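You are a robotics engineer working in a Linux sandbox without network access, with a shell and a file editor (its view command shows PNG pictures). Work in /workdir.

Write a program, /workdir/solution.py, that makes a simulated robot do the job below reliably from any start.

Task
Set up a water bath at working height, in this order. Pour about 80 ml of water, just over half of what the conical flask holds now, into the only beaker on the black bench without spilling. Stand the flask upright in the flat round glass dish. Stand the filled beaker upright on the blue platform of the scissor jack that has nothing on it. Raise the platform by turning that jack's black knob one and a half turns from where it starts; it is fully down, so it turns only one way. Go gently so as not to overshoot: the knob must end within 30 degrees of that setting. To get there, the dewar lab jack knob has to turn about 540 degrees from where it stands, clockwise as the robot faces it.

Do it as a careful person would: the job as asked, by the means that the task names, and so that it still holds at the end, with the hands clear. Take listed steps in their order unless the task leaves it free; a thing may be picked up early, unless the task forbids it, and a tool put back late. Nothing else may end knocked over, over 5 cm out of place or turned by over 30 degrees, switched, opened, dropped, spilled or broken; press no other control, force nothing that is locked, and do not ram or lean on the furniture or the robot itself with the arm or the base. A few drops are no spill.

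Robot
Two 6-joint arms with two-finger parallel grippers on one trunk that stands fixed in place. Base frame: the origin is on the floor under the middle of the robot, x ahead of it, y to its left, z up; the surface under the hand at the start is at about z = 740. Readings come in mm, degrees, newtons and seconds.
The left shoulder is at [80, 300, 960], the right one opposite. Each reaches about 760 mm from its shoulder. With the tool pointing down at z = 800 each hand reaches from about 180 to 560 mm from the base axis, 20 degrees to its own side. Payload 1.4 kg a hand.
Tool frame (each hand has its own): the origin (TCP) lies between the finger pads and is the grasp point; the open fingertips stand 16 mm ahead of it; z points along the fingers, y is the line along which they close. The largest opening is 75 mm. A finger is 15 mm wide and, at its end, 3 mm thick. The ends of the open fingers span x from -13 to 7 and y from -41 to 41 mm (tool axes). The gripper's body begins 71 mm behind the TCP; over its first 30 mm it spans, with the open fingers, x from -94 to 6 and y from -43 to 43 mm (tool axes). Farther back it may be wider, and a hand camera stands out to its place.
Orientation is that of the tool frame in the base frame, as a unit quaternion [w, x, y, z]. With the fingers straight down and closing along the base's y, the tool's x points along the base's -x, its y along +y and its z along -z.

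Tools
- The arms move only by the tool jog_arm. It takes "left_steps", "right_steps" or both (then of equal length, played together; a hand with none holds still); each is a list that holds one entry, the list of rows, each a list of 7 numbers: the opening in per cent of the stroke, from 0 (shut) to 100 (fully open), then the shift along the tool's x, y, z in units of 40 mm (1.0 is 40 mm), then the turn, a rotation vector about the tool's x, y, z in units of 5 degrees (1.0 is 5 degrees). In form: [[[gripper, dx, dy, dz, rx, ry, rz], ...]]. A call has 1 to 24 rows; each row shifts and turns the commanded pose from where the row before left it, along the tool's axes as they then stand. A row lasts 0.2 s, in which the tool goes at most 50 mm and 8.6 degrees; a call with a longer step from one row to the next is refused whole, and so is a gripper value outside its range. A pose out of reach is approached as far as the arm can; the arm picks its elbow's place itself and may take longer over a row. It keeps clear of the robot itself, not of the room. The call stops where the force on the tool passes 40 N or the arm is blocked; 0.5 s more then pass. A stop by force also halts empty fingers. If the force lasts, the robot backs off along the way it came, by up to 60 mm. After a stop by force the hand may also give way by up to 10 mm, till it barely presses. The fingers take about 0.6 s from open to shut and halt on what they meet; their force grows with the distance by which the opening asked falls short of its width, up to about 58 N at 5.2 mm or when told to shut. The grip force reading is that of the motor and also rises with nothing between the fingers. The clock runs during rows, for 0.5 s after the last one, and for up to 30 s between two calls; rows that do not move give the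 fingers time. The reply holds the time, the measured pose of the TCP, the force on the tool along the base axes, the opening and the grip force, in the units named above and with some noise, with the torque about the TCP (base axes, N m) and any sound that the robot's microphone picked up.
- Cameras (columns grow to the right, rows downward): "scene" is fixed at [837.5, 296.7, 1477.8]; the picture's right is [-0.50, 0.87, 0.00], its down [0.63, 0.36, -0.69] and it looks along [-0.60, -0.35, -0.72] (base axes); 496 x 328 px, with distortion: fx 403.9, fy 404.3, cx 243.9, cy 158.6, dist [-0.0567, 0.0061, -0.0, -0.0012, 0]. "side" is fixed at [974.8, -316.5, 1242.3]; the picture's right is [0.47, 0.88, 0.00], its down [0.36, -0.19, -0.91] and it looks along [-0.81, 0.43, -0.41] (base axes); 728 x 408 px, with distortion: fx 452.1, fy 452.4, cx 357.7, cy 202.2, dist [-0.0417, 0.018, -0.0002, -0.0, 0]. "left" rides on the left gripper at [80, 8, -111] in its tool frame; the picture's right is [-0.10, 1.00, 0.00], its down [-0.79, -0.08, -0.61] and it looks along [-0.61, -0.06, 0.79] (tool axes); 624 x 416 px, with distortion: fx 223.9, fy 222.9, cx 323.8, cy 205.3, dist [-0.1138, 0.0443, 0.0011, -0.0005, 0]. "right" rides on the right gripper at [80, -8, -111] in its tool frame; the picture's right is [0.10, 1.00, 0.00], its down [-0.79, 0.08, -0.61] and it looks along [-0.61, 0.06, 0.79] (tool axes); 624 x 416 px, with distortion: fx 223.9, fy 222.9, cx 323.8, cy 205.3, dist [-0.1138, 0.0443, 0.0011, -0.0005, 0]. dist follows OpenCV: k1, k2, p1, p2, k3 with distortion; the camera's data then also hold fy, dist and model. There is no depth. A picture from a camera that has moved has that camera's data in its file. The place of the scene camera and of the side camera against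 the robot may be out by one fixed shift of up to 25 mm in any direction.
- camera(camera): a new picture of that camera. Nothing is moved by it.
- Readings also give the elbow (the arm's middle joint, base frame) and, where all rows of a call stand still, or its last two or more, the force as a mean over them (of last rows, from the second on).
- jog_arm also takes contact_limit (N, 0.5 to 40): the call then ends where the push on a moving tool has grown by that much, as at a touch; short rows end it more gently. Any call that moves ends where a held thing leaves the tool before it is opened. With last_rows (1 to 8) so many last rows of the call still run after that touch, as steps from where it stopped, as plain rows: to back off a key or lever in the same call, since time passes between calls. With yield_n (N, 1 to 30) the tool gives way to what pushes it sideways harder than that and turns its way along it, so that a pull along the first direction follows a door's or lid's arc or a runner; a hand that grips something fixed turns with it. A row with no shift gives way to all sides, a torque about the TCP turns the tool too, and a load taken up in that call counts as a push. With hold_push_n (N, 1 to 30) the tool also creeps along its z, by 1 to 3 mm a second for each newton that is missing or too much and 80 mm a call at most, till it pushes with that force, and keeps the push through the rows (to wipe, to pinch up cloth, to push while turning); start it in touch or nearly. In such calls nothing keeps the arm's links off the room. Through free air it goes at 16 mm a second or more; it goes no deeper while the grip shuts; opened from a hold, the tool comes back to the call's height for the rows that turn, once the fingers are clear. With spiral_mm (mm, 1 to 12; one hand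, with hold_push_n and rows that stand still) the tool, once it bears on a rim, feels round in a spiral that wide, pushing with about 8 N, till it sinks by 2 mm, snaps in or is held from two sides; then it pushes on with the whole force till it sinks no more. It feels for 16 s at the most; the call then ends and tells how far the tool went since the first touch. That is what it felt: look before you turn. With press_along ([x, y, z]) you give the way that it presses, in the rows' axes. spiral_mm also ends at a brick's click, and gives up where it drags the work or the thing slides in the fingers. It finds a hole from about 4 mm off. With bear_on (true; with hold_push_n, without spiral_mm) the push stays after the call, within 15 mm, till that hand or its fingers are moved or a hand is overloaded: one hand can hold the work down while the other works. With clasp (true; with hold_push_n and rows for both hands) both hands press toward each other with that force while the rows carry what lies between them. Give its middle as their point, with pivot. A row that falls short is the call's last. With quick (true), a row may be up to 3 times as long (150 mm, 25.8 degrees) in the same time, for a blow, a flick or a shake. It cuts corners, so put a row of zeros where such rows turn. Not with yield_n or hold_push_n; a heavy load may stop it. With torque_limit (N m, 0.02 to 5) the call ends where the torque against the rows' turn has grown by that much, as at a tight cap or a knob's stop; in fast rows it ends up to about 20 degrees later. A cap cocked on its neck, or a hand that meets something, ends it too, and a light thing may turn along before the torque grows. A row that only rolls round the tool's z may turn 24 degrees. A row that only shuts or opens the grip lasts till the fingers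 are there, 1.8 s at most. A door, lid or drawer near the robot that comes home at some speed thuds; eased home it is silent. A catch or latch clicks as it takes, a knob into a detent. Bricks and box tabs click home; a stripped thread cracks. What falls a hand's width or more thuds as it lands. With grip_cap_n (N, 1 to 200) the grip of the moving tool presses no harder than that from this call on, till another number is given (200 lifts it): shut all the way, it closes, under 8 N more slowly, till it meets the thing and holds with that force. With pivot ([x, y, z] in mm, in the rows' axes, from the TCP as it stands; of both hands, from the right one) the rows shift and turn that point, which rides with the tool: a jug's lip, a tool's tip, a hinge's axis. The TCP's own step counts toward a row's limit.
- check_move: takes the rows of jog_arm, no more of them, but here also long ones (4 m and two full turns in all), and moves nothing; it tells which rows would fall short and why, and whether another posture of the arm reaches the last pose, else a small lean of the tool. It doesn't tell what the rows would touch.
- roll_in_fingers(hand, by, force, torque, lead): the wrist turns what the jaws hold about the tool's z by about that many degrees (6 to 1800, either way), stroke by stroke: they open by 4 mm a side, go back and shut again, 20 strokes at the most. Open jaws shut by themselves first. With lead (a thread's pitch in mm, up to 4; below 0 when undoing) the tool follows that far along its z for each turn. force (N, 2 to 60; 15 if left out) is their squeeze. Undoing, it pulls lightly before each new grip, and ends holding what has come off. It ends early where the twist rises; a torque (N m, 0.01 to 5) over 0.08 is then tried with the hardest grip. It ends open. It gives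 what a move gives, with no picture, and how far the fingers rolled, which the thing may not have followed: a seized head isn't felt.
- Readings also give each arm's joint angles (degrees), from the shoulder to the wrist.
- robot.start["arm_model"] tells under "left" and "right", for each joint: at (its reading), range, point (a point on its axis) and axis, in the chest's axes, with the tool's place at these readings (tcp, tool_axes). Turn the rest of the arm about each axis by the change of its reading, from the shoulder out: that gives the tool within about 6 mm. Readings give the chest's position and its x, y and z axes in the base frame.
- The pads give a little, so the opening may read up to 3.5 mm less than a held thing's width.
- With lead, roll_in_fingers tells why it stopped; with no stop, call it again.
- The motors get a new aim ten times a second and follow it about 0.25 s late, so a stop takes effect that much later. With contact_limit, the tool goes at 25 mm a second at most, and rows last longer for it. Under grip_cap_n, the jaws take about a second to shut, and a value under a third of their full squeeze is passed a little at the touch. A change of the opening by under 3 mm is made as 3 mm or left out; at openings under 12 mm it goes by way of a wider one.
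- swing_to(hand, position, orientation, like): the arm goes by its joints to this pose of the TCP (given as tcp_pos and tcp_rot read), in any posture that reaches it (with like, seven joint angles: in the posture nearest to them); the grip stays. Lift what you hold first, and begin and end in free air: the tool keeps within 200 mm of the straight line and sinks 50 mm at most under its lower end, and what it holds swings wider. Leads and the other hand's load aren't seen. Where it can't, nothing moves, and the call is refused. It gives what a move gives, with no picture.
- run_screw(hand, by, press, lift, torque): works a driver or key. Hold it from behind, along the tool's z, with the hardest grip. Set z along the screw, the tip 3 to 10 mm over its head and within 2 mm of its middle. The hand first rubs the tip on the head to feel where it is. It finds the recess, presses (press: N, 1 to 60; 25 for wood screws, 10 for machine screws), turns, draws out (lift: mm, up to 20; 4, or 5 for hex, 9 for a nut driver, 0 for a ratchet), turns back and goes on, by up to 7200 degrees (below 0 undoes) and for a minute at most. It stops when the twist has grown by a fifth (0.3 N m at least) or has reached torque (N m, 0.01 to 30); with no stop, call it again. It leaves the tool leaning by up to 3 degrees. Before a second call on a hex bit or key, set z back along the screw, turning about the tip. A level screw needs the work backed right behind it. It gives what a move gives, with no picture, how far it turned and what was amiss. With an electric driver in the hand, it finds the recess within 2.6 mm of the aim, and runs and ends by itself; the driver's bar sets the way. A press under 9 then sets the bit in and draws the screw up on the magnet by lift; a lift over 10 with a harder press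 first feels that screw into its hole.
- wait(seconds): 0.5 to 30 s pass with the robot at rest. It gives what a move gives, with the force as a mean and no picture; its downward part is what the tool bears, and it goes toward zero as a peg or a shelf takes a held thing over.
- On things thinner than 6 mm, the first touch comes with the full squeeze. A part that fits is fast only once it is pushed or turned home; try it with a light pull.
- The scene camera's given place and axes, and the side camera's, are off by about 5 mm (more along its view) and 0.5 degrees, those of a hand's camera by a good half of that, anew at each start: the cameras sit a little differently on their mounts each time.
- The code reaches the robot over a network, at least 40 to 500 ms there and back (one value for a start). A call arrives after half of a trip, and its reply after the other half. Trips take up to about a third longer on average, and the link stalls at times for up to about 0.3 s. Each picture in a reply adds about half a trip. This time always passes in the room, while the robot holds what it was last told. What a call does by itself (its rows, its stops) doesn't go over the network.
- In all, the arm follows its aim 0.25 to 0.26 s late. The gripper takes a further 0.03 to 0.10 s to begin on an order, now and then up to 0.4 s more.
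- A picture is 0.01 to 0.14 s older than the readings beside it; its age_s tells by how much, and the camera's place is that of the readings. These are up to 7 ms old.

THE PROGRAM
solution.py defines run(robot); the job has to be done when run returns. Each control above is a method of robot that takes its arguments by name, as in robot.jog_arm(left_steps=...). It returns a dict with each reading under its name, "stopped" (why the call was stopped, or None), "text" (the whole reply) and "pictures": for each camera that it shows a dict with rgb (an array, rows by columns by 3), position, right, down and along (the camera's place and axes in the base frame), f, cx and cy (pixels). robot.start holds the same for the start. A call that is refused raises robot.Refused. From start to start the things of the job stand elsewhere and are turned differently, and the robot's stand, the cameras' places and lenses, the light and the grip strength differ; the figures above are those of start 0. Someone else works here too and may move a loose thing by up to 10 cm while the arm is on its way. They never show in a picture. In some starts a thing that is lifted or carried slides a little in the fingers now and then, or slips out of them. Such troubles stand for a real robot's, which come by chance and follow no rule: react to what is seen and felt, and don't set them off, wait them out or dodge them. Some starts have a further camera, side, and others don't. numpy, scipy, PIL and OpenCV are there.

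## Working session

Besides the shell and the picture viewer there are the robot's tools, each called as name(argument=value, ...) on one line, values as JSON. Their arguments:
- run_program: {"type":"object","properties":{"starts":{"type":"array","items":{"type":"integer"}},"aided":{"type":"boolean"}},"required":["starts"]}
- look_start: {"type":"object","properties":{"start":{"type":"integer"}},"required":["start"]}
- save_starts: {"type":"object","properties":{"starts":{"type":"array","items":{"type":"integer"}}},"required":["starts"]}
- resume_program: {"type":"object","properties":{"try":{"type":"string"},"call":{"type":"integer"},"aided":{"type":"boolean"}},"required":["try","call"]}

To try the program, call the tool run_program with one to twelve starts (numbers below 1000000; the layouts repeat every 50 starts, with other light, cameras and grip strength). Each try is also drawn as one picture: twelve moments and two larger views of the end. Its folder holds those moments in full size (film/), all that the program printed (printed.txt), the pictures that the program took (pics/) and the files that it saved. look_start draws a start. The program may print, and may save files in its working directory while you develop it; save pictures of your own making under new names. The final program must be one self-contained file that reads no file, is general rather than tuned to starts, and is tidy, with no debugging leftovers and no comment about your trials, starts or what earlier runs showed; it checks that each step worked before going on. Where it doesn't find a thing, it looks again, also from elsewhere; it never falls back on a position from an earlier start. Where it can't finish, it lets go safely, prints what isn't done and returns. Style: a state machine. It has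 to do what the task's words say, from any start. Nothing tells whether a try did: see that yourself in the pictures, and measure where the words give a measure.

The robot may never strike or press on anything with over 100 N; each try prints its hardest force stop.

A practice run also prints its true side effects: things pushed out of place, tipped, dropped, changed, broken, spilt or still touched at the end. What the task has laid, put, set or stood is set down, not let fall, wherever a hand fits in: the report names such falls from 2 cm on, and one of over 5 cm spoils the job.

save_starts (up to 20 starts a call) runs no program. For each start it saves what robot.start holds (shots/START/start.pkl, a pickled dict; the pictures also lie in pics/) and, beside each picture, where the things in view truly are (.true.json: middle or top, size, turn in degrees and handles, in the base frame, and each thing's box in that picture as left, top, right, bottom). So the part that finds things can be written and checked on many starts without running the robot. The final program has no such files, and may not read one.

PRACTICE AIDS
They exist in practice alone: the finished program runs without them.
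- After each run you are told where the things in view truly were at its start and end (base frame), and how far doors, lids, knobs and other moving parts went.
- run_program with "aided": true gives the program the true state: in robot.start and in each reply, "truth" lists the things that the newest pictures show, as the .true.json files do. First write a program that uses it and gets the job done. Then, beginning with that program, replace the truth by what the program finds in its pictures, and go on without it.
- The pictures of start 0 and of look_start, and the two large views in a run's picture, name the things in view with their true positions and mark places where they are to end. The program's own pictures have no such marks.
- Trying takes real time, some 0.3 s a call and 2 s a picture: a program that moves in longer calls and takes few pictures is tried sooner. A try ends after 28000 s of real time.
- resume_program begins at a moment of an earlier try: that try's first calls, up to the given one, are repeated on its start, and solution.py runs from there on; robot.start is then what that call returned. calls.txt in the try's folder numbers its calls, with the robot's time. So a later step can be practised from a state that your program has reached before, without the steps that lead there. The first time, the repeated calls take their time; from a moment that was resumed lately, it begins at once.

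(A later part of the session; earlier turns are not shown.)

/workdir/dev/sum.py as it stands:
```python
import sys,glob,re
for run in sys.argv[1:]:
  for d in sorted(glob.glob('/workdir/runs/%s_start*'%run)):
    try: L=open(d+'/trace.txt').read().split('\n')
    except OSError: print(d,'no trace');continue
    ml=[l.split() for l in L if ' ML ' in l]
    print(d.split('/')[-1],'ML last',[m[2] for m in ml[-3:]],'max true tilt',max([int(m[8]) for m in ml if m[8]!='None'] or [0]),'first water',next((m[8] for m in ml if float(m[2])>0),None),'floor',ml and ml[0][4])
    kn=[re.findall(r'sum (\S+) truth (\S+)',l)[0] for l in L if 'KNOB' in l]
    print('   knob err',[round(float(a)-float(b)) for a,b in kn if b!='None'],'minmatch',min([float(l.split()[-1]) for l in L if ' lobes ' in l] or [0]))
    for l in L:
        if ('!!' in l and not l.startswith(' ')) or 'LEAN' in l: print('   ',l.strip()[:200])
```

run_program(starts=[175,176,178,179,180,181,182,183,184,185], aided=true)

```text
start 175: the program ran to its end; ended at 685 s after 449 calls; force stops 0; side effects: none; picture: runs/057_start175/film.png
truly, at the start (base frame, mm): conical flask middle [570.0, -225.0, 812.0], turned 164.0 degrees; lab beaker middle [339.0, 87.0, 787.0], turned -96.0 degrees; petri dish middle [446.0, -372.0, 747.0], turned -40.0 degrees; dewar lab jack top top [530.0, -50.0, 796.0], turned -90.0 degrees; dewar lab jack knob middle [433.0, -50.0, 768.0], turned to -0.0 degrees (shut 0.0, open 5040.0); wiping cloth middle [407.0, 428.0, 741.0], its own corners [[284.0, 554.0, 741.0], [280.0, 315.0, 741.0], [521.0, 308.0, 741.0], [526.0, 547.0, 741.0]], 100% lying open; lid middle [590.0, 310.0, 829.0], turned -90.0 degrees; lid middle [590.0, 390.0, 829.0], turned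 -90.0 degrees; silica sand jar middle [590.0, 310.0, 786.0], turned -90.0 degrees; silica gel jar middle [590.0, 390.0, 786.0], turned -90.0 degrees; soapy water tray middle [578.0, -450.0, 761.0], turned -90.0 degrees; dewar lab jack thrust collar middle [440.0, -50.0, 768.0], slid to -0.0 (shut -2.0, open 70.0); dewar lab jack lower inner arm middle [486.0, -50.0, 764.0], turned to -0.0 degrees (shut -2.0, open 62.0); dewar lab jack platform middle [530.0, -50.0, 793.0], slid to -0.0 (shut 0.0, open 126.0); front organiser lid middle [697.0, 227.0, 896.0], turned to -0.0 degrees (shut 0.0, open 100.0); dewar lab jack middle [530.0, -50.0, 748.0], turned -90.0 degrees
truly, at the end (base frame, mm): conical flask middle [446.0, -375.0, 824.0], turned 146.0 degrees; lab beaker middle [531.0, -53.0, 857.0], turned -55.0 degrees; petri dish middle [446.0, -375.0, 747.0], turned -39.0 degrees; dewar lab jack top top [529.0, -50.0, 809.0], turned -90.0 degrees; dewar lab jack knob middle [433.0, -50.0, 775.0], turned to 538.3 degrees (shut 0.0, open 5040.0); lid middle [590.0, 310.0, 829.0], turned -90.0 degrees; lid middle [590.0, 390.0, 829.0], turned -90.0 degrees; wiping cloth middle [407.0, 428.0, 741.0], its own corners [[284.0, 554.0, 741.0], [280.0, 315.0, 741.0], [521.0, 308.0, 741.0], [526.0, 547.0, 741.0]], 100% lying open; silica sand jar middle [590.0, 310.0, 786.0], turned -90.0 degrees; silica gel jar middle [590.0, 390.0, 786.0], turned -90.0 degrees; front organiser lid middle [697.0, 227.0, 896.0], turned to -0.0 degrees (shut 0.0, open 100.0); soapy water tray middle [578.0, -450.0, 761.0], turned -90.0 degrees; second organiser lid middle [754.0, 227.0, 896.0], turned to -0.0 degrees (shut 0.0, open 100.0); slit foam collar middle [765.0, -436.0, 907.0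]; foam pad middle [762.0, -434.0, 882.0]; ultrasonic cleaner lid middle [762.0, -446.0, 867.0], turned to -0.0 degrees (shut 0.0, open 100.0)
truly, parts that move: dewar lab jack knob turns from 0 (shut) to 5040 (open) degrees: -0 at the start, -0 to 538.3 on the way, 538.3 at the end; dewar lab jack thrust collar slides from -2 (shut) to 70 (open) mm: -0 at the start, -0 to 6.8 on the way, 6.8 at the end; dewar lab jack lower inner arm turns from -2 (shut) to 62 (open) degrees: -0 at the start, -0 to 2.4 on the way, 2.4 at the end; dewar lab jack platform slides from 0 (shut) to 126 (open) mm: -0 at the start, -0 to 13.5 on the way, 13.5 at the end; front organiser lid turns from 0 (shut) to 100 (open) degrees: -0 at the start, -0 to -0 on the way, -0 at the end; dewar lab jack upper outer arm turns from -2 (shut) to 62 (open) degrees: -0 at the start, -0 to 4.8 on the way, 4.8 at the end; dewar lab jack lower outer arm turns from -2 (shut) to 62 (open) degrees: -0 at the start, -0 to 4.8 on the way, 4.8 at the end; second organiser lid turns from 0 (shut) to 100 (open) degrees: -0 at the start, -0 to -0 on the way, -0 at the end

start 176: the program ran to its end; ended at 942 s after 559 calls; force stops 0; side effects: none; picture: runs/057_start176/film.png
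truly, at the start (base frame, mm): conical flask middle [550.0, -206.0, 812.0], turned 134.0 degrees; lab beaker middle [475.0, 331.0, 787.0], turned 108.0 degrees; petri dish middle [400.0, -279.0, 747.0], turned 58.0 degrees; dewar lab jack top top [530.0, 50.0, 796.0], turned -90.0 degrees; dewar lab jack knob middle [433.0, 50.0, 768.0], turned to -0.0 degrees (shut 0.0, open 5040.0); lid middle [590.0, 410.0, 829.0], turned -90.0 degrees; soapy water tray middle [578.0, -350.0, 761.0], turned -90.0 degrees; silica sand jar middle [590.0, 410.0, 786.0], turned -90.0 degrees; lab thermometer middle [310.0, -500.0, 745.0], turned -90.0 degrees; wiping cloth middle [407.0, 528.0, 741.0], its own corners [[284.0, 654.0, 741.0], [280.0, 415.0, 741.0], [521.0, 408.0, 741.0], [526.0, 647.0, 741.0]], 100% lying open; lid middle [590.0, 490.0, 829.0], turned -90.0 degrees; dewar lab jack thrust collar middle [440.0, 50.0, 768.0], slid to -0.0 (shut -2.0, open 70.0); marker pen middle [380.0, -550.0, 749.0], turned -90.0 degrees; silica gel jar middle [590.0, 490.0, 786.0], turned -90.0 degrees; dewar lab jack lower inner arm middle [486.0, 50.0, 764.0], turned to -0.0 degrees (shut -2.0, open 62.0); dewar lab jack platform middle [530.0, 50.0, 793.0], slid to -0.0 (shut 0.0, open 126.0)
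truly, at the end (base frame, mm): conical flask middle [404.0, -278.0, 824.0], turned 130.0 degrees; lab beaker middle [528.0, 48.0, 857.0], turned 76.0 degrees; petri dish middle [404.0, -278.0, 747.0], turned 57.0 degrees; dewar lab jack top top [529.0, 50.0, 809.0], turned -90.0 degrees; dewar lab jack knob middle [433.0, 50.0, 775.0], turned to 539.2 degrees (shut 0.0, open 5040.0); lid middle [590.0, 410.0, 829.0], turned -90.0 degrees; lid middle [590.0, 490.0, 829.0], turned -90.0 degrees; front organiser lid middle [697.0, 327.0, 896.0], turned to -0.0 degrees (shut 0.0, open 100.0); silica sand jar middle [590.0, 410.0, 786.0], turned -90.0 degrees; soapy water tray middle [578.0, -350.0, 761.0], turned -90.0 degrees; silica gel jar middle [590.0, 490.0, 786.0], turned -90.0 degrees; wiping cloth middle [407.0, 528.0, 741.0], its own corners [[284.0, 654.0, 741.0], [280.0, 415.0, 741.0], [521.0, 408.0, 741.0], [526.0, 647.0, 741.0]], 100% lying open; lab thermometer middle [310.0, -500.0, 745.0], turned -90.0 degrees; second organiser lid middle [754.0, 327.0, 896.0], turned to -0.0 degrees (shut 0.0, open 100.0); slit foam collar middle [765.0, -336.0, 907.0]; marker pen middle [380.0, -550.0, 749.0], turned -90.0 degrees
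truly, parts that move: dewar lab jack knob turns from 0 (shut) to 5040 (open) degrees: -0 at the start, -0 to 539.2 on the way, 539.2 at the end; dewar lab jack thrust collar slides from -2 (shut) to 70 (open) mm: -0 at the start, -0 to 6.8 on the way, 6.8 at the end; dewar lab jack lower inner arm turns from -2 (shut) to 62 (open) degrees: -0 at the start, -0 to 2.4 on the way, 2.4 at the end; dewar lab jack platform slides from 0 (shut) to 126 (open) mm: -0 at the start, -0 to 13.5 on the way, 13.5 at the end; front organiser lid turns from 0 (shut) to 100 (open) degrees: -0 at the start, -0 to -0 on the way, -0 at the end; dewar lab jack upper outer arm turns from -2 (shut) to 62 (open) degrees: -0 at the start, -0 to 4.8 on the way, 4.8 at the end; dewar lab jack lower outer arm turns from -2 (shut) to 62 (open) degrees: -0 at the start, -0 to 4.8 on the way, 4.8 at the end; second organiser lid turns from 0 (shut) to 100 (open) degrees: -0 at the start, -0 to -0 on the way, -0 at the end

start 178: the program ran to its end; ended at 700 s after 490 calls; force stops 0; side effects: none; picture: runs/057_start178/film.png
truly, at the start (base frame, mm): conical flask middle [603.0, -225.0, 812.0], turned 161.0 degrees; lab beaker middle [442.0, 274.0, 787.0], turned 167.0 degrees; petri dish middle [434.0, -184.0, 747.0], turned 111.0 degrees; dewar lab jack top top [580.0, 0.0, 796.0], turned -90.0 degrees; dewar lab jack knob middle [483.0, 0.0, 768.0], turned to -0.0 degrees (shut 0.0, open 5040.0); wiping cloth middle [457.0, 478.0, 741.0], its own corners [[334.0, 604.0, 741.0], [330.0, 365.0, 741.0], [571.0, 358.0, 741.0], [576.0, 597.0, 741.0]], 100% lying open; lid middle [640.0, 360.0, 829.0], turned -90.0 degrees; silica sand jar middle [640.0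, 360.0, 786.0], turned -90.0 degrees; soapy water tray middle [628.0, -400.0, 761.0], turned -90.0 degrees; lid middle [640.0, 440.0, 829.0], turned -90.0 degrees; lab thermometer middle [360.0, -550.0, 745.0], turned -90.0 degrees; silica gel jar middle [640.0, 440.0, 786.0], turned -90.0 degrees; marker pen middle [430.0, -600.0, 749.0], turned -90.0 degrees; dewar lab jack thrust collar middle [490.0, 0.0, 768.0], slid to -0.0 (shut -2.0, open 70.0); front organiser lid middle [747.0, 277.0, 896.0], turned to -0.0 degrees (shut 0.0, open 100.0); dewar lab jack lower inner arm middle [536.0, 0.0, 764.0], turned to -0.0 degrees (shut -2.0, open 62.0)
truly, at the end (base frame, mm): conical flask middle [435.0, -184.0, 824.0], turned 173.0 degrees; lab beaker middle [582.0, -4.0, 857.0], turned 171.0 degrees; petri dish middle [435.0, -184.0, 747.0], turned 112.0 degrees; dewar lab jack top top [580.0, 0.0, 809.0], turned -90.0 degrees; dewar lab jack knob middle [484.0, 0.0, 775.0], turned to 538.6 degrees (shut 0.0, open 5040.0); lid middle [640.0, 360.0, 829.0], turned -90.0 degrees; lid middle [640.0, 440.0, 829.0], turned -90.0 degrees; wiping cloth middle [457.0, 478.0, 741.0], its own corners [[334.0, 604.0, 741.0], [330.0, 365.0, 741.0], [571.0, 358.0, 741.0], [576.0, 597.0, 741.0]], 100% lying open; silica sand jar middle [640.0, 360.0, 786.0], turned -90.0 degrees; front organiser lid middle [747.0, 277.0, 896.0], turned to -0.0 degrees (shut 0.0, open 100.0); silica gel jar middle [640.0, 440.0, 786.0], turned -90.0 degrees; soapy water tray middle [628.0, -400.0, 761.0], turned -90.0 degrees; lab thermometer middle [360.0, -550.0, 745.0], turned -90.0 degrees; marker pen middle [430.0, -600.0, 749.0], turned -90.0 degrees; second organiser lid middle [804.0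, 277.0, 896.0], turned to -0.0 degrees (shut 0.0, open 100.0); slit foam collar middle [815.0, -386.0, 907.0]
truly, parts that move: dewar lab jack knob turns from 0 (shut) to 5040 (open) degrees: -0 at the start, -0 to 538.6 on the way, 538.6 at the end; dewar lab jack thrust collar slides from -2 (shut) to 70 (open) mm: -0 at the start, -0 to 6.8 on the way, 6.8 at the end; front organiser lid turns from 0 (shut) to 100 (open) degrees: -0 at the start, -0 to -0 on the way, -0 at the end; dewar lab jack lower inner arm turns from -2 (shut) to 62 (open) degrees: -0 at the start, -0 to 2.4 on the way, 2.4 at the end; dewar lab jack upper inner arm turns from -2 (shut) to 62 (open) degrees: -0 at the start, -0 to 4.8 on the way, 4.8 at the end; dewar lab jack platform slides from 0 (shut) to 126 (open) mm: -0 at the start, -0 to 13.5 on the way, 13.5 at the end; dewar lab jack upper outer arm turns from -2 (shut) to 62 (open) degrees: -0 at the start, -0 to 4.8 on the way, 4.8 at the end; dewar lab jack lower outer arm turns from -2 (shut) to 62 (open) degrees: -0 at the start, -0 to 4.8 on the way, 4.8 at the end

start 179: the program ran to its end; ended at 733 s after 505 calls; force stops 0; side effects: none; picture: runs/057_start179/film.png
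truly, at the start (base frame, mm): conical flask middle [540.0, -258.0, 812.0], turned 168.0 degrees; lab beaker middle [338.0, 156.0, 787.0], turned -34.0 degrees; petri dish middle [347.0, -156.0, 747.0], turned 133.0 degrees; dewar lab jack top top [530.0, 0.0, 796.0], turned -90.0 degrees; dewar lab jack knob middle [433.0, 0.0, 768.0], turned to -0.0 degrees (shut 0.0, open 5040.0); lid middle [590.0, 360.0, 829.0], turned -90.0 degrees; silica sand jar middle [590.0, 360.0, 786.0], turned -90.0 degrees; wiping cloth middle [407.0, 478.0, 741.0], its own corners [[284.0, 604.0, 741.0], [280.0, 365.0, 741.0], [521.0, 358.0, 741.0], [526.0, 597.0, 741.0]], 100% lying open; soapy water tray middle [578.0, -400.0, 761.0], turned -90.0 degrees; silica gel jar middle [590.0, 440.0, 786.0], turned -90.0 degrees; front organiser lid middle [697.0, 277.0, 896.0], turned to -0.0 degrees (shut 0.0, open 100.0); lab thermometer middle [310.0, -550.0, 745.0], turned -90.0 degrees; dewar lab jack thrust collar middle [440.0, 0.0, 768.0], slid to -0.0 (shut -2.0, open 70.0); marker pen middle [380.0, -600.0, 749.0], turned -90.0 degrees; dewar lab jack lower inner arm middle [486.0, 0.0, 764.0], turned to -0.0 degrees (shut -2.0, open 62.0); dewar lab jack platform middle [530.0, 0.0, 793.0], slid to -0.0 (shut 0.0, open 126.0)
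truly, at the end (base frame, mm): conical flask middle [347.0, -158.0, 824.0], turned 170.0 degrees; lab beaker middle [531.0, -1.0, 857.0], turned 1.0 degrees; petri dish middle [348.0, -157.0, 747.0], turned 130.0 degrees; dewar lab jack top top [531.0, 0.0, 809.0], turned -90.0 degrees; dewar lab jack knob middle [435.0, 0.0, 775.0], turned to 537.3 degrees (shut 0.0, open 5040.0); lid middle [590.0, 360.0, 829.0], turned -90.0 degrees; front organiser lid middle [697.0, 277.0, 896.0], turned to -0.0 degrees (shut 0.0, open 100.0); silica sand jar middle [590.0, 360.0, 786.0], turned -90.0 degrees; wiping cloth middle [407.0, 478.0, 741.0], its own corners [[284.0, 604.0, 741.0], [280.0, 365.0, 741.0], [521.0, 358.0, 741.0], [526.0, 597.0, 741.0]], 100% lying open; soapy water tray middle [578.0, -400.0, 761.0], turned -90.0 degrees; slit foam collar middle [765.0, -386.0, 907.0]; second organiser lid middle [754.0, 277.0, 896.0], turned to -0.0 degrees (shut 0.0, open 100.0); foam pad middle [762.0, -384.0, 882.0]; lab thermometer middle [310.0, -550.0, 745.0], turned -90.0 degrees; ultrasonic cleaner lid middle [762.0, -396.0, 867.0], turned to -0.0 degrees (shut 0.0, open 100.0); marker pen middle [380.0, -600.0, 749.0], turned -90.0 degrees
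truly, parts that move: dewar lab jack knob turns from 0 (shut) to 5040 (open) degrees: -0 at the start, -0 to 537.3 on the way, 537.3 at the end; front organiser lid turns from 0 (shut) to 100 (open) degrees: -0 at the start, -0 to -0 on the way, -0 at the end; dewar lab jack thrust collar slides from -2 (shut) to 70 (open) mm: -0 at the start, -0 to 6.8 on the way, 6.8 at the end; dewar lab jack lower inner arm turns from -2 (shut) to 62 (open) degrees: -0 at the start, -0 to 2.4 on the way, 2.4 at the end; dewar lab jack platform slides from 0 (shut) to 126 (open) mm: -0 at the start, -0 to 13.4 on the way, 13.4 at the end; second organiser lid turns from 0 (shut) to 100 (open) degrees: -0 at the start, -0 to -0 on the way, -0 at the end; dewar lab jack upper outer arm turns from -2 (shut) to 62 (open) degrees: -0 at the start, -0 to 4.8 on the way, 4.8 at the end; dewar lab jack lower outer arm turns from -2 (shut) to 62 (open) degrees: -0 at the start, -0 to 4.8 on the way, 4.8 at the end
Trouble: the right arm was stopped: stopped in row 3 (right hand): the held thing left the tool; the commanded pose is now the measured one

start 180: the program ran to its end; ended at 684 s after 490 calls; force stops 0; side effects: none; picture: runs/057_start180/film.png
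truly, at the start (base frame, mm): conical flask middle [515.0, -221.0, 812.0], turned 97.0 degrees; lab beaker middle [304.0, 182.0, 787.0], turned -132.0 degrees; petri dish middle [338.0, -236.0, 747.0], turned 28.0 degrees; dewar lab jack top top [480.0, 50.0, 796.0], turned -90.0 degrees; dewar lab jack knob middle [383.0, 50.0, 768.0], turned to -0.0 degrees (shut 0.0, open 5040.0); lid middle [540.0, 410.0, 829.0], turned -90.0 degrees; soapy water tray middle [528.0, -350.0, 761.0], turned -90.0 degrees; silica sand jar middle [540.0, 410.0, 786.0], turned -90.0 degrees; lid middle [540.0, 490.0, 829.0], turned -90.0 degrees; front organiser lid middle [647.0, 327.0, 896.0], turned to -0.0 degrees (shut 0.0, open 100.0); silica gel jar middle [540.0, 490.0, 786.0], turned -90.0 degrees; wiping cloth middle [357.0, 528.0, 741.0], its own corners [[234.0, 654.0, 741.0], [230.0, 415.0, 741.0], [471.0, 408.0, 741.0], [476.0, 647.0, 741.0]], 100% lying open; dewar lab jack upper inner arm middle [448.0, 50.0, 779.0], turned to -0.0 degrees (shut -2.0, open 62.0); dewar lab jack thrust collar middle [390.0, 50.0, 768.0], slid to -0.0 (shut -2.0, open 70.0); dewar lab jack platform middle [480.0, 50.0, 793.0], slid to -0.0 (shut 0.0, open 126.0); dewar lab jack lower inner arm middle [436.0, 50.0, 764.0], turned to -0.0 degrees (shut -2.0, open 62.0)
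truly, at the end (base frame, mm): conical flask middle [339.0, -237.0, 824.0], turned 59.0 degrees; lab beaker middle [478.0, 51.0, 857.0], turned -86.0 degrees; petri dish middle [340.0, -237.0, 747.0], turned 29.0 degrees; dewar lab jack top top [478.0, 50.0, 809.0], turned -90.0 degrees; dewar lab jack knob middle [382.0, 50.0, 775.0], turned to 539.9 degrees (shut 0.0, open 5040.0); lid middle [540.0, 410.0, 829.0], turned -90.0 degrees; front organiser lid middle [647.0, 327.0, 896.0], turned to -0.0 degrees (shut 0.0, open 100.0); lid middle [540.0, 490.0, 829.0], turned -90.0 degrees; silica sand jar middle [540.0, 410.0, 786.0], turned -90.0 degrees; soapy water tray middle [528.0, -350.0, 761.0], turned -90.0 degrees; second organiser lid middle [704.0, 327.0, 896.0], turned to -0.0 degrees (shut 0.0, open 100.0); slit foam collar middle [715.0, -336.0, 907.0]; foam pad middle [712.0, -334.0, 882.0]; silica gel jar middle [540.0, 490.0, 786.0], turned -90.0 degrees; ultrasonic cleaner lid middle [712.0, -346.0, 867.0], turned to -0.0 degrees (shut 0.0, open 100.0); wiping cloth middle [357.0, 528.0, 741.0], its own corners [[234.0, 654.0, 741.0], [230.0, 415.0, 741.0], [471.0, 408.0, 741.0], [476.0, 647.0, 741.0]], 100% lying open
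truly, parts that move: dewar lab jack knob turns from 0 (shut) to 5040 (open) degrees: -0 at the start, -0 to 539.9 on the way, 539.9 at the end; front organiser lid turns from 0 (shut) to 100 (open) degrees: -0 at the start, -0 to -0 on the way, -0 at the end; dewar lab jack upper inner arm turns from -2 (shut) to 62 (open) degrees: -0 at the start, -0 to 4.8 on the way, 4.8 at the end; dewar lab jack thrust collar slides from -2 (shut) to 70 (open) mm: -0 at the start, -0 to 6.8 on the way, 6.8 at the end; dewar lab jack platform slides from 0 (shut) to 126 (open) mm: -0 at the start, -0 to 13.5 on the way, 13.5 at the end; dewar lab jack lower inner arm turns from -2 (shut) to 62 (open) degrees: -0 at the start, -0 to 2.4 on the way, 2.4 at the end; second organiser lid turns from 0 (shut) to 100 (open) degrees: -0 at the start, -0 to -0 on the way, -0 at the end; dewar lab jack upper outer arm turns from -2 (shut) to 62 (open) degrees: -0 at the start, -0 to 4.8 on the way, 4.8 at the end

start 181: the program ran to its end; ended at 825 s after 547 calls; force stops 0; side effects: none; picture: runs/057_start181/film.png
truly, at the start (base frame, mm): conical flask middle [419.0, -253.0, 812.0], turned 15.0 degrees; lab beaker middle [590.0, 184.0, 787.0], turned 108.0 degrees; petri dish middle [221.0, -98.0, 747.0], turned 16.0 degrees; dewar lab jack top top [516.0, -92.0, 796.0], turned -135.0 degrees; dewar lab jack knob middle [448.0, -23.0, 768.0], turned to -0.0 degrees (shut 0.0, open 5040.0); soapy water tray middle [267.0, -409.0, 761.0], turned -135.0 degrees; ultrasonic cleaner start key middle [467.0, -457.0, 815.0], slid to -0.0 (shut 0.0, open 2.0); foam pad middle [409.0, -528.0, 882.0]; slit foam collar middle [409.0, -532.0, 907.0];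 ultrasonic cleaner lid middle [400.0, -536.0, 867.0], turned to -0.0 degrees (shut 0.0, open 100.0); ultrasonic cleaner middle [408.0, -541.0, 802.0], turned -136.0 degrees; spare lead plug middle [513.0, -453.0, 748.0], turned -135.0 degrees; dewar lab jack platform middle [516.0, -92.0, 793.0], slid to -0.0 (shut 0.0, open 126.0); dewar lab jack upper outer arm middle [539.0, -114.0, 779.0], turned to -0.0 degrees (shut -2.0, open 62.0); dewar lab jack upper inner arm middle [494.0, -70.0, 779.0], turned to -0.0 degrees (shut -2.0, open 62.0); dewar lab jack lower outer arm middle [547.0, -123.0, 764.0], turned to -0.0 degrees (shut -2.0, open 62.0)
truly, at the end (base frame, mm): conical flask middle [219.0, -96.0, 824.0], turned 34.0 degrees; lab beaker middle [515.0, -94.0, 857.0], turned 79.0 degrees; petri dish middle [220.0, -96.0, 747.0], turned 16.0 degrees; dewar lab jack top top [516.0, -91.0, 809.0], turned -135.0 degrees; dewar lab jack knob middle [448.0, -23.0, 775.0], turned to 538.9 degrees (shut 0.0, open 5040.0); slit foam collar middle [409.0, -532.0, 907.0]; foam pad middle [409.0, -528.0, 882.0]; ultrasonic cleaner lid middle [400.0, -536.0, 867.0], turned to -0.0 degrees (shut 0.0, open 100.0); ultrasonic cleaner start key middle [467.0, -457.0, 815.0], slid to -0.0 (shut 0.0, open 2.0); ultrasonic cleaner middle [408.0, -541.0, 802.0], turned -136.0 degrees; spare lead plug middle [513.0, -453.0, 748.0], turned -135.0 degrees; soapy water tray middle [267.0, -409.0, 761.0], turned -135.0 degrees; lower rod holder bolt middle [556.0, -699.0, 1075.0], turned to 0.0 degrees (shut 0.0, open 360.0); method sheet middle [593.0, -375.0, 740.0], its own corners [[568.0, -219.0, 740.0], [438.0, -346.0, 740.0], [617.0, -530.0, 740.0], [748.0, -404.0,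 740.0]], 100% lying open; lower rod holder middle [530.0, -725.0, 1078.0], slid to 0.0 (shut 0.0, open 170.0); dewar lab jack platform middle [516.0, -91.0, 807.0], slid to 13.5 (shut 0.0, open 126.0)
truly, parts that move: dewar lab jack knob turns from 0 (shut) to 5040 (open) degrees: -0 at the start, -0 to 538.9 on the way, 538.9 at the end; ultrasonic cleaner start key slides from 0 (shut) to 2 (open) mm: -0 at the start, -0 to -0 on the way, -0 at the end; ultrasonic cleaner lid turns from 0 (shut) to 100 (open) degrees: -0 at the start, -0 to -0 on the way, -0 at the end; dewar lab jack platform slides from 0 (shut) to 126 (open) mm: -0 at the start, -0 to 13.5 on the way, 13.5 at the end; dewar lab jack upper outer arm turns from -2 (shut) to 62 (open) degrees: -0 at the start, -0 to 4.8 on the way, 4.8 at the end; dewar lab jack upper inner arm turns from -2 (shut) to 62 (open) degrees: -0 at the start, -0 to 4.8 on the way, 4.8 at the end; dewar lab jack lower outer arm turns from -2 (shut) to 62 (open) degrees: -0 at the start, -0 to 4.8 on the way, 4.8 at the end; dewar lab jack lower inner arm turns from -2 (shut) to 62 (open) degrees: -0 at the start, -0 to 2.4 on the way, 2.4 at the end
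Trouble: the left arm was stopped: stopped in row 3 (left hand): the held thing left the tool; the commanded pose is now the measured one

start 182: the program ran to its end; ended at 690 s after 484 calls; force stops 0; side effects: none; picture: runs/057_start182/film.png
truly, at the start (base frame, mm): conical flask middle [549.0, -236.0, 812.0], turned 109.0 degrees; lab beaker middle [538.0, 225.0, 787.0], turned 126.0 degrees; petri dish middle [406.0, -212.0, 747.0], turned -83.0 degrees; dewar lab jack top top [530.0, 0.0, 796.0], turned -90.0 degrees; dewar lab jack knob middle [433.0, 0.0, 768.0], turned to -0.0 degrees (shut 0.0, open 5040.0); lid middle [590.0, 360.0, 829.0], turned -90.0 degrees; silica sand jar middle [590.0, 360.0, 786.0], turned -90.0 degrees; wiping cloth middle [407.0, 478.0, 741.0], its own corners [[284.0, 604.0, 741.0], [280.0, 365.0, 741.0], [521.0, 358.0, 741.0], [526.0, 597.0, 741.0]], 100% lying open; lid middle [590.0, 440.0, 829.0], turned -90.0 degrees; soapy water tray middle [578.0, -400.0, 761.0], turned -90.0 degrees; silica gel jar middle [590.0, 440.0, 786.0], turned -90.0 degrees; front organiser lid middle [697.0, 277.0, 896.0], turned to -0.0 degrees (shut 0.0, open 100.0); lab thermometer middle [310.0, -550.0, 745.0], turned -90.0 degrees; dewar lab jack thrust collar middle [440.0, 0.0, 768.0], slid to -0.0 (shut -2.0, open 70.0); marker pen middle [380.0, -600.0, 749.0], turned -90.0 degrees; dewar lab jack lower inner arm middle [486.0, 0.0, 764.0], turned to -0.0 degrees (shut -2.0, open 62.0)
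truly, at the end (base frame, mm): conical flask middle [408.0, -213.0, 824.0], turned 116.0 degrees; lab beaker middle [529.0, -3.0, 857.0], turned 102.0 degrees; petri dish middle [408.0, -213.0, 747.0], turned -83.0 degrees; dewar lab jack top top [530.0, 0.0, 809.0], turned -90.0 degrees; dewar lab jack knob middle [434.0, 0.0, 775.0], turned to 539.9 degrees (shut 0.0, open 5040.0); lid middle [590.0, 360.0, 829.0], turned -90.0 degrees; lid middle [590.0, 440.0, 829.0], turned -90.0 degrees; front organiser lid middle [697.0, 277.0, 896.0], turned to -0.0 degrees (shut 0.0, open 100.0); silica sand jar middle [590.0, 360.0, 786.0], turned -90.0 degrees; silica gel jar middle [590.0, 440.0, 786.0], turned -90.0 degrees; wiping cloth middle [407.0, 478.0, 741.0], its own corners [[284.0, 604.0, 741.0], [280.0, 365.0, 741.0], [521.0, 358.0, 741.0], [526.0, 597.0, 741.0]], 100% lying open; soapy water tray middle [578.0, -400.0, 761.0], turned -90.0 degrees; second organiser lid middle [754.0, 277.0, 896.0], turned to -0.0 degrees (shut 0.0, open 100.0); slit foam collar middle [765.0, -386.0, 907.0]; foam pad middle [762.0, -384.0, 882.0]; lab thermometer middle [310.0, -550.0, 745.0], turned -90.0 degrees
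truly, parts that move: dewar lab jack knob turns from 0 (shut) to 5040 (open) degrees: -0 at the start, -0 to 539.9 on the way, 539.9 at the end; front organiser lid turns from 0 (shut) to 100 (open) degrees: -0 at the start, -0 to -0 on the way, -0 at the end; dewar lab jack thrust collar slides from -2 (shut) to 70 (open) mm: -0 at the start, -0 to 6.8 on the way, 6.8 at the end; dewar lab jack lower inner arm turns from -2 (shut) to 62 (open) degrees: -0 at the start, -0 to 2.4 on the way, 2.4 at the end; second organiser lid turns from 0 (shut) to 100 (open) degrees: -0 at the start, -0 to -0 on the way, -0 at the end; dewar lab jack platform slides from 0 (shut) to 126 (open) mm: -0 at the start, -0 to 13.5 on the way, 13.5 at the end; dewar lab jack upper outer arm turns from -2 (shut) to 62 (open) degrees: -0 at the start, -0 to 4.8 on the way, 4.8 at the end; dewar lab jack lower outer arm turns from -2 (shut) to 62 (open) degrees: -0 at the start, -0 to 4.8 on the way, 4.8 at the end

start 183: the program ran to its end; ended at 844 s after 510 calls; force stops 0; side effects: none; picture: runs/057_start183/film.png
truly, at the start (base frame, mm): conical flask middle [572.0, -223.0, 812.0], turned 100.0 degrees; lab beaker middle [523.0, 170.0, 787.0], turned -107.0 degrees; petri dish middle [448.0, -360.0, 747.0], turned -29.0 degrees; dewar lab jack top top [530.0, 0.0, 796.0], turned -90.0 degrees; dewar lab jack knob middle [433.0, 0.0, 768.0], turned to -0.0 degrees (shut 0.0, open 5040.0); lid middle [590.0, 360.0, 829.0], turned -90.0 degrees; silica sand jar middle [590.0, 360.0, 786.0], turned -90.0 degrees; wiping cloth middle [407.0, 478.0, 741.0], its own corners [[284.0, 604.0, 741.0], [280.0, 365.0, 741.0], [521.0, 358.0, 741.0], [526.0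, 597.0, 741.0]], 100% lying open; soapy water tray middle [578.0, -400.0, 761.0], turned -90.0 degrees; silica gel jar middle [590.0, 440.0, 786.0], turned -90.0 degrees; front organiser lid middle [697.0, 277.0, 896.0], turned to -0.0 degrees (shut 0.0, open 100.0); lab thermometer middle [310.0, -550.0, 745.0], turned -90.0 degrees; dewar lab jack thrust collar middle [440.0, 0.0, 768.0], slid to -0.0 (shut -2.0, open 70.0); marker pen middle [380.0, -600.0, 749.0], turned -90.0 degrees; dewar lab jack lower inner arm middle [486.0, 0.0, 764.0], turned to -0.0 degrees (shut -2.0, open 62.0); dewar lab jack platform middle [530.0, 0.0, 793.0], slid to -0.0 (shut 0.0, open 126.0)
truly, at the end (base frame, mm): conical flask middle [449.0, -362.0, 824.0], turned 82.0 degrees; lab beaker middle [531.0, -2.0, 857.0], turned -113.0 degrees; petri dish middle [449.0, -362.0, 747.0], turned -30.0 degrees; dewar lab jack top top [530.0, 0.0, 809.0], turned -90.0 degrees; dewar lab jack knob middle [434.0, 0.0, 775.0], turned to 538.6 degrees (shut 0.0, open 5040.0); front organiser lid middle [697.0, 277.0, 896.0], turned to -0.0 degrees (shut 0.0, open 100.0); wiping cloth middle [407.0, 478.0, 741.0], its own corners [[284.0, 604.0, 741.0], [280.0, 365.0, 741.0], [521.0, 358.0, 741.0], [526.0, 597.0, 741.0]], 100% lying open; soapy water tray middle [578.0, -400.0, 761.0], turned -90.0 degrees; second organiser lid middle [754.0, 277.0, 896.0], turned to -0.0 degrees (shut 0.0, open 100.0); slit foam collar middle [765.0, -386.0, 907.0]; foam pad middle [762.0, -384.0, 882.0]; lab thermometer middle [310.0, -550.0, 745.0], turned -90.0 degrees; ultrasonic cleaner lid middle [762.0, -396.0, 867.0], turned to -0.0 degrees (shut 0.0, open 100.0); marker pen middle [380.0,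 -600.0, 749.0], turned -90.0 degrees; third organiser lid middle [811.0, 277.0, 896.0], turned to -0.0 degrees (shut 0.0, open 100.0); ultrasonic cleaner start key middle [754.0, -293.0, 815.0], slid to -0.0 (shut 0.0, open 2.0)
truly, parts that move: dewar lab jack knob turns from 0 (shut) to 5040 (open) degrees: -0 at the start, -0 to 538.6 on the way, 538.6 at the end; front organiser lid turns from 0 (shut) to 100 (open) degrees: -0 at the start, -0 to -0 on the way, -0 at the end; dewar lab jack thrust collar slides from -2 (shut) to 70 (open) mm: -0 at the start, -0 to 6.8 on the way, 6.8 at the end; dewar lab jack lower inner arm turns from -2 (shut) to 62 (open) degrees: -0 at the start, -0 to 2.4 on the way, 2.4 at the end; dewar lab jack platform slides from 0 (shut) to 126 (open) mm: -0 at the start, -0 to 13.5 on the way, 13.5 at the end; second organiser lid turns from 0 (shut) to 100 (open) degrees: -0 at the start, -0 to -0 on the way, -0 at the end; dewar lab jack upper outer arm turns from -2 (shut) to 62 (open) degrees: -0 at the start, -0 to 4.8 on the way, 4.8 at the end; dewar lab jack lower outer arm turns from -2 (shut) to 62 (open) degrees: -0 at the start, -0 to 4.8 on the way, 4.8 at the end

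start 184: the program ran to its end; ended at 847 s after 477 calls; force stops 0; side effects: none; picture: runs/057_start184/film.png
truly, at the start (base frame, mm): conical flask middle [521.0, -202.0, 812.0], turned 21.0 degrees; lab beaker middle [305.0, 212.0, 787.0], turned -37.0 degrees; petri dish middle [401.0, -306.0, 747.0], turned -93.0 degrees; dewar lab jack top top [480.0, 0.0, 796.0], turned -90.0 degrees; dewar lab jack knob middle [383.0, 0.0, 768.0], turned to -0.0 degrees (shut 0.0, open 5040.0); lid middle [540.0, 360.0, 829.0], turned -90.0 degrees; silica sand jar middle [540.0, 360.0, 786.0], turned -90.0 degrees; lid middle [540.0, 440.0, 829.0], turned -90.0 degrees; soapy water tray middle [528.0, -400.0, 761.0], turned -90.0 degrees; silica gel jar middle [540.0, 440.0, 786.0], turned -90.0 degrees; wiping cloth middle [357.0, 478.0, 741.0], its own corners [[234.0, 604.0, 741.0], [230.0, 365.0, 741.0], [471.0, 358.0, 741.0], [476.0, 597.0, 741.0]], 100% lying open; front organiser lid middle [647.0, 277.0, 896.0], turned to -0.0 degrees (shut 0.0, open 100.0); second organiser lid middle [704.0, 277.0, 896.0], turned to -0.0 degrees (shut 0.0, open 100.0); ultrasonic cleaner start key middle [704.0, -293.0, 815.0], slid to -0.0 (shut 0.0, open 2.0); lab thermometer middle [260.0, -550.0, 745.0], turned -90.0 degrees; dewar lab jack thrust collar middle [390.0, 0.0, 768.0], slid to -0.0 (shut -2.0, open 70.0)
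truly, at the end (base frame, mm): conical flask middle [401.0, -307.0, 824.0], turned -3.0 degrees; lab beaker middle [478.0, -1.0, 857.0], turned 4.0 degrees; petri dish middle [401.0, -307.0, 747.0], turned -97.0 degrees; dewar lab jack top top [478.0, 0.0, 809.0], turned -90.0 degrees; dewar lab jack knob middle [382.0, 0.0, 775.0], turned to 539.4 degrees (shut 0.0, open 5040.0); lid middle [540.0, 360.0, 829.0], turned -90.0 degrees; lid middle [540.0, 440.0, 829.0], turned -90.0 degrees; front organiser lid middle [647.0, 277.0, 896.0], turned to -0.0 degrees (shut 0.0, open 100.0); silica sand jar middle [540.0, 360.0, 786.0], turned -90.0 degrees; slit foam collar middle [715.0, -386.0, 907.0]; soapy water tray middle [528.0, -400.0, 761.0], turned -90.0 degrees; second organiser lid middle [704.0, 277.0, 896.0], turned to -0.0 degrees (shut 0.0, open 100.0); foam pad middle [712.0, -384.0, 882.0]; ultrasonic cleaner lid middle [712.0, -396.0, 867.0], turned to -0.0 degrees (shut 0.0, open 100.0); wiping cloth middle [357.0, 478.0, 741.0], its own corners [[234.0, 604.0, 741.0], [230.0, 365.0, 741.0], [471.0, 358.0, 741.0], [476.0, 597.0, 741.0]], 100% lying open; ultrasonic cleaner start key middle [704.0, -293.0, 815.0], slid to -0.0 (shut 0.0, open 2.0)
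truly, parts that move: dewar lab jack knob turns from 0 (shut) to 5040 (open) degrees: -0 at the start, -0 to 539.4 on the way, 539.4 at the end; front organiser lid turns from 0 (shut) to 100 (open) degrees: -0 at the start, -0 to -0 on the way, -0 at the end; second organiser lid turns from 0 (shut) to 100 (open) degrees: -0 at the start, -0 to -0 on the way, -0 at the end; ultrasonic cleaner start key slides from 0 (shut) to 2 (open) mm: -0 at the start, -0 to -0 on the way, -0 at the end; dewar lab jack thrust collar slides from -2 (shut) to 70 (open) mm: -0 at the start, -0 to 6.8 on the way, 6.8 at the end; dewar lab jack platform slides from 0 (shut) to 126 (open) mm: -0 at the start, -0 to 13.5 on the way, 13.5 at the end; dewar lab jack lower inner arm turns from -2 (shut) to 62 (open) degrees: -0 at the start, -0 to 2.4 on the way, 2.4 at the end; dewar lab jack upper outer arm turns from -2 (shut) to 62 (open) degrees: -0 at the start, -0 to 4.8 on the way, 4.8 at the end

start 185: the program ran to its end; ended at 816 s after 546 calls; force stops 0; side effects: none; picture: runs/057_start185/film.png
truly, at the start (base frame, mm): conical flask middle [585.0, -187.0, 812.0], turned 118.0 degrees; lab beaker middle [501.0, 306.0, 787.0], turned 179.0 degrees; petri dish middle [386.0, -293.0, 747.0], turned 82.0 degrees; dewar lab jack top top [530.0, 0.0, 796.0], turned -90.0 degrees; dewar lab jack knob middle [433.0, 0.0, 768.0], turned to -0.0 degrees (shut 0.0, open 5040.0); lid middle [590.0, 360.0, 829.0], turned -90.0 degrees; silica sand jar middle [590.0, 360.0, 786.0], turned -90.0 degrees; wiping cloth middle [407.0, 478.0, 741.0], its own corners [[284.0, 604.0, 741.0], [280.0, 365.0, 741.0], [521.0, 358.0, 741.0], [526.0, 597.0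, 741.0]], 100% lying open; soapy water tray middle [578.0, -400.0, 761.0], turned -90.0 degrees; front organiser lid middle [697.0, 277.0, 896.0], turned to -0.0 degrees (shut 0.0, open 100.0); lab thermometer middle [310.0, -550.0, 745.0], turned -90.0 degrees; dewar lab jack thrust collar middle [440.0, 0.0, 768.0], slid to -0.0 (shut -2.0, open 70.0); marker pen middle [380.0, -600.0, 749.0], turned -90.0 degrees; dewar lab jack lower inner arm middle [486.0, 0.0, 764.0], turned to -0.0 degrees (shut -2.0, open 62.0); dewar lab jack platform middle [530.0, 0.0, 793.0], slid to -0.0 (shut 0.0, open 126.0); dewar lab jack middle [530.0, 0.0, 748.0], turned -90.0 degrees
truly, at the end (base frame, mm): conical flask middle [390.0, -294.0, 824.0], turned 101.0 degrees; lab beaker middle [531.0, -4.0, 857.0], turned 146.0 degrees; petri dish middle [391.0, -294.0, 747.0], turned 82.0 degrees; dewar lab jack top top [530.0, 0.0, 809.0], turned -90.0 degrees; dewar lab jack knob middle [434.0, 0.0, 775.0], turned to 537.6 degrees (shut 0.0, open 5040.0); lid middle [590.0, 360.0, 829.0], turned -90.0 degrees; front organiser lid middle [697.0, 277.0, 896.0], turned to -0.0 degrees (shut 0.0, open 100.0); silica sand jar middle [590.0, 360.0, 786.0], turned -90.0 degrees; soapy water tray middle [578.0, -400.0, 761.0], turned -90.0 degrees; wiping cloth middle [407.0, 478.0, 741.0], its own corners [[284.0, 604.0, 741.0], [280.0, 365.0, 741.0], [521.0, 358.0, 741.0], [526.0, 597.0, 741.0]], 100% lying open; slit foam collar middle [765.0, -386.0, 907.0]; second organiser lid middle [754.0, 277.0, 896.0], turned to -0.0 degrees (shut 0.0, open 100.0); foam pad middle [762.0, -384.0, 882.0]; lab thermometer middle [310.0, -550.0, 745.0], turned -90.0 degrees; ultrasonic cleaner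 lid middle [762.0, -396.0, 867.0], turned to -0.0 degrees (shut 0.0, open 100.0); marker pen middle [380.0, -600.0, 749.0], turned -90.0 degrees
truly, parts that move: dewar lab jack knob turns from 0 (shut) to 5040 (open) degrees: -0 at the start, -0 to 537.6 on the way, 537.6 at the end; front organiser lid turns from 0 (shut) to 100 (open) degrees: -0 at the start, -0 to -0 on the way, -0 at the end; dewar lab jack thrust collar slides from -2 (shut) to 70 (open) mm: -0 at the start, -0 to 6.8 on the way, 6.8 at the end; dewar lab jack lower inner arm turns from -2 (shut) to 62 (open) degrees: -0 at the start, -0 to 2.4 on the way, 2.4 at the end; dewar lab jack platform slides from 0 (shut) to 126 (open) mm: -0 at the start, -0 to 13.4 on the way, 13.4 at the end; second organiser lid turns from 0 (shut) to 100 (open) degrees: -0 at the start, -0 to -0 on the way, -0 at the end; dewar lab jack upper outer arm turns from -2 (shut) to 62 (open) degrees: -0 at the start, -0 to 4.8 on the way, 4.8 at the end; dewar lab jack lower outer arm turns from -2 (shut) to 62 (open) degrees: -0 at the start, -0 to 4.8 on the way, 4.8 at the end
Trouble: the right arm was stopped: stopped in row 3 (right hand): the held thing left the tool; the commanded pose is now the measured one
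```

```bash
cd /workdir; python3 dev/sum.py 057 | grep -v "knob err" | cut -c1-150; python3 dev/sum.py 057 | grep "knob err" | sed 's/.*minmatch//' | tr '\n' ' '; cat dev/slips.py | head -30
```

```text
057_start175 ML last ['81.9', '81.9', '81.9'] max true tilt 90 first water 82 floor 3.50
    334 LEAN m 1.11 [ 448.97 -375.16  751.5 ] [0. 1. 0.] true 0
057_start176 ML last ['82.7', '83.6', '83.6'] max true tilt 90 first water 83 floor 3.50
    407 LEAN m 1.13 [ 405.08 -277.56  751.5 ] [-1.  1.  0.] true 1
057_start178 ML last ['83.6', '83.6', '83.6'] max true tilt 90 first water 85 floor 2.50
    384 LEAN m 1.14 [ 436.75 -179.86  751.5 ] [-1.  0.  0.] true 0
057_start179 ML last ['81.9', '81.0', '81.0'] max true tilt 89 first water 83 floor 3.25
    99 pour !! Trouble('the right arm was stopped: stopped in row 3 (right hand): the held thing left the tool; the commanded pose is now the measured
    397 LEAN m 1.08 [ 354.13 -160.98  751.5 ] [-1.  2.  0.] true 1
057_start180 ML last ['83.6', '84.5', '84.5'] max true tilt 90 first water 83 floor 3.25
    385 LEAN m 1.09 [ 332.42 -238.52  751.5 ] [ 0. -2.  0.] true 2
057_start181 ML last ['77.5', '77.5', '77.5'] max true tilt 89 first water 83 floor 3.75
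    353 LEAN m 1.13 [219.26 -95.97 751.5 ] [-1. -1.  0.] true 1
    385 stand_beaker !! Trouble('the left arm was stopped: stopped in row 3 (left hand): the held thing left the tool; the commanded pose is now the m
057_start182 ML last ['75.8', '75.8', '75.8'] max true tilt 89 first water 84 floor 5.50
    366 LEAN m 1.07 [ 399.93 -211.93  751.5 ] [-1.  2.  0.] true 1
057_start183 ML last ['75.8', '75.8', '75.8'] max true tilt 89 first water 84 floor 3.75
    431 LEAN m 1.10 [ 447.4 -365.6  751.5] [-1.  1.  0.] true 0
057_start184 ML last ['83.6', '84.5', '84.5'] max true tilt 90 first water 85 floor 3.25
    308 LEAN m 1.14 [ 405.31 -311.74  751.5 ] [0. 1. 0.] true 0
057_start185 ML last ['82.7', '82.7', '82.7'] max true tilt 90 first water 83 floor 4.25
    150 pour !! Trouble('the right arm was stopped: stopped in row 3 (right hand): the held thing left the tool; the commanded pose is now the measure
    480 LEAN m 1.16 [ 385.75 -297.46  751.5 ] [1. 1. 0.] true 2
 0.69  0.64  0.7  0.7  0.68  0.6  0.7  0.69  0.69  0.63 exec(open('/workdir/dev/load.py').read())
import subprocess
for f in subprocess.run("grep -l 'left the tool' /workdir/runs/0[3-9]*/trace.txt",shell=True,capture_output=True,text=True).stdout.split():
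    d=os.path.dirname(f)
    if not os.path.exists(d+'/log.pkl'): continue
    Q=pickle.load(open(d+'/log.pkl','rb'))['q']
    for i,r in enumerate(Q):
        if r['stopped'] and 'left the tool' in r['stopped']:
            p=[x for x in Q[:i] if x['hand']==r['hand']][-1]
            if r['grasp'] is None: continue
            name='lab beaker' if p['width']>55 else 'conical flask'
            f0,f1=compose(p['pose'],r['grasp']),compose(r['pose'],r['grasp'])
            after=next(([(t['centre'],t['tilt']) for t in x['truth'] if t['name']==name] for x in Q[i:] if x['t']>r['t']+15 and any(t['name']==name for t in x['truth'] or [])),None)
            print(os.path.basename(d),name[:7],r['tag'].split('/')[0],r['tag'].split('/')[-1],r['stopped'][8:17],'from',f0[0].round(0),'at',f1[0].round(0),'tilt %.0f'%(np.arccos(f1[1][2,2])/DEG),'dip %.0f'%dip_of(r['grasp']),'w',r['width'],after)
```

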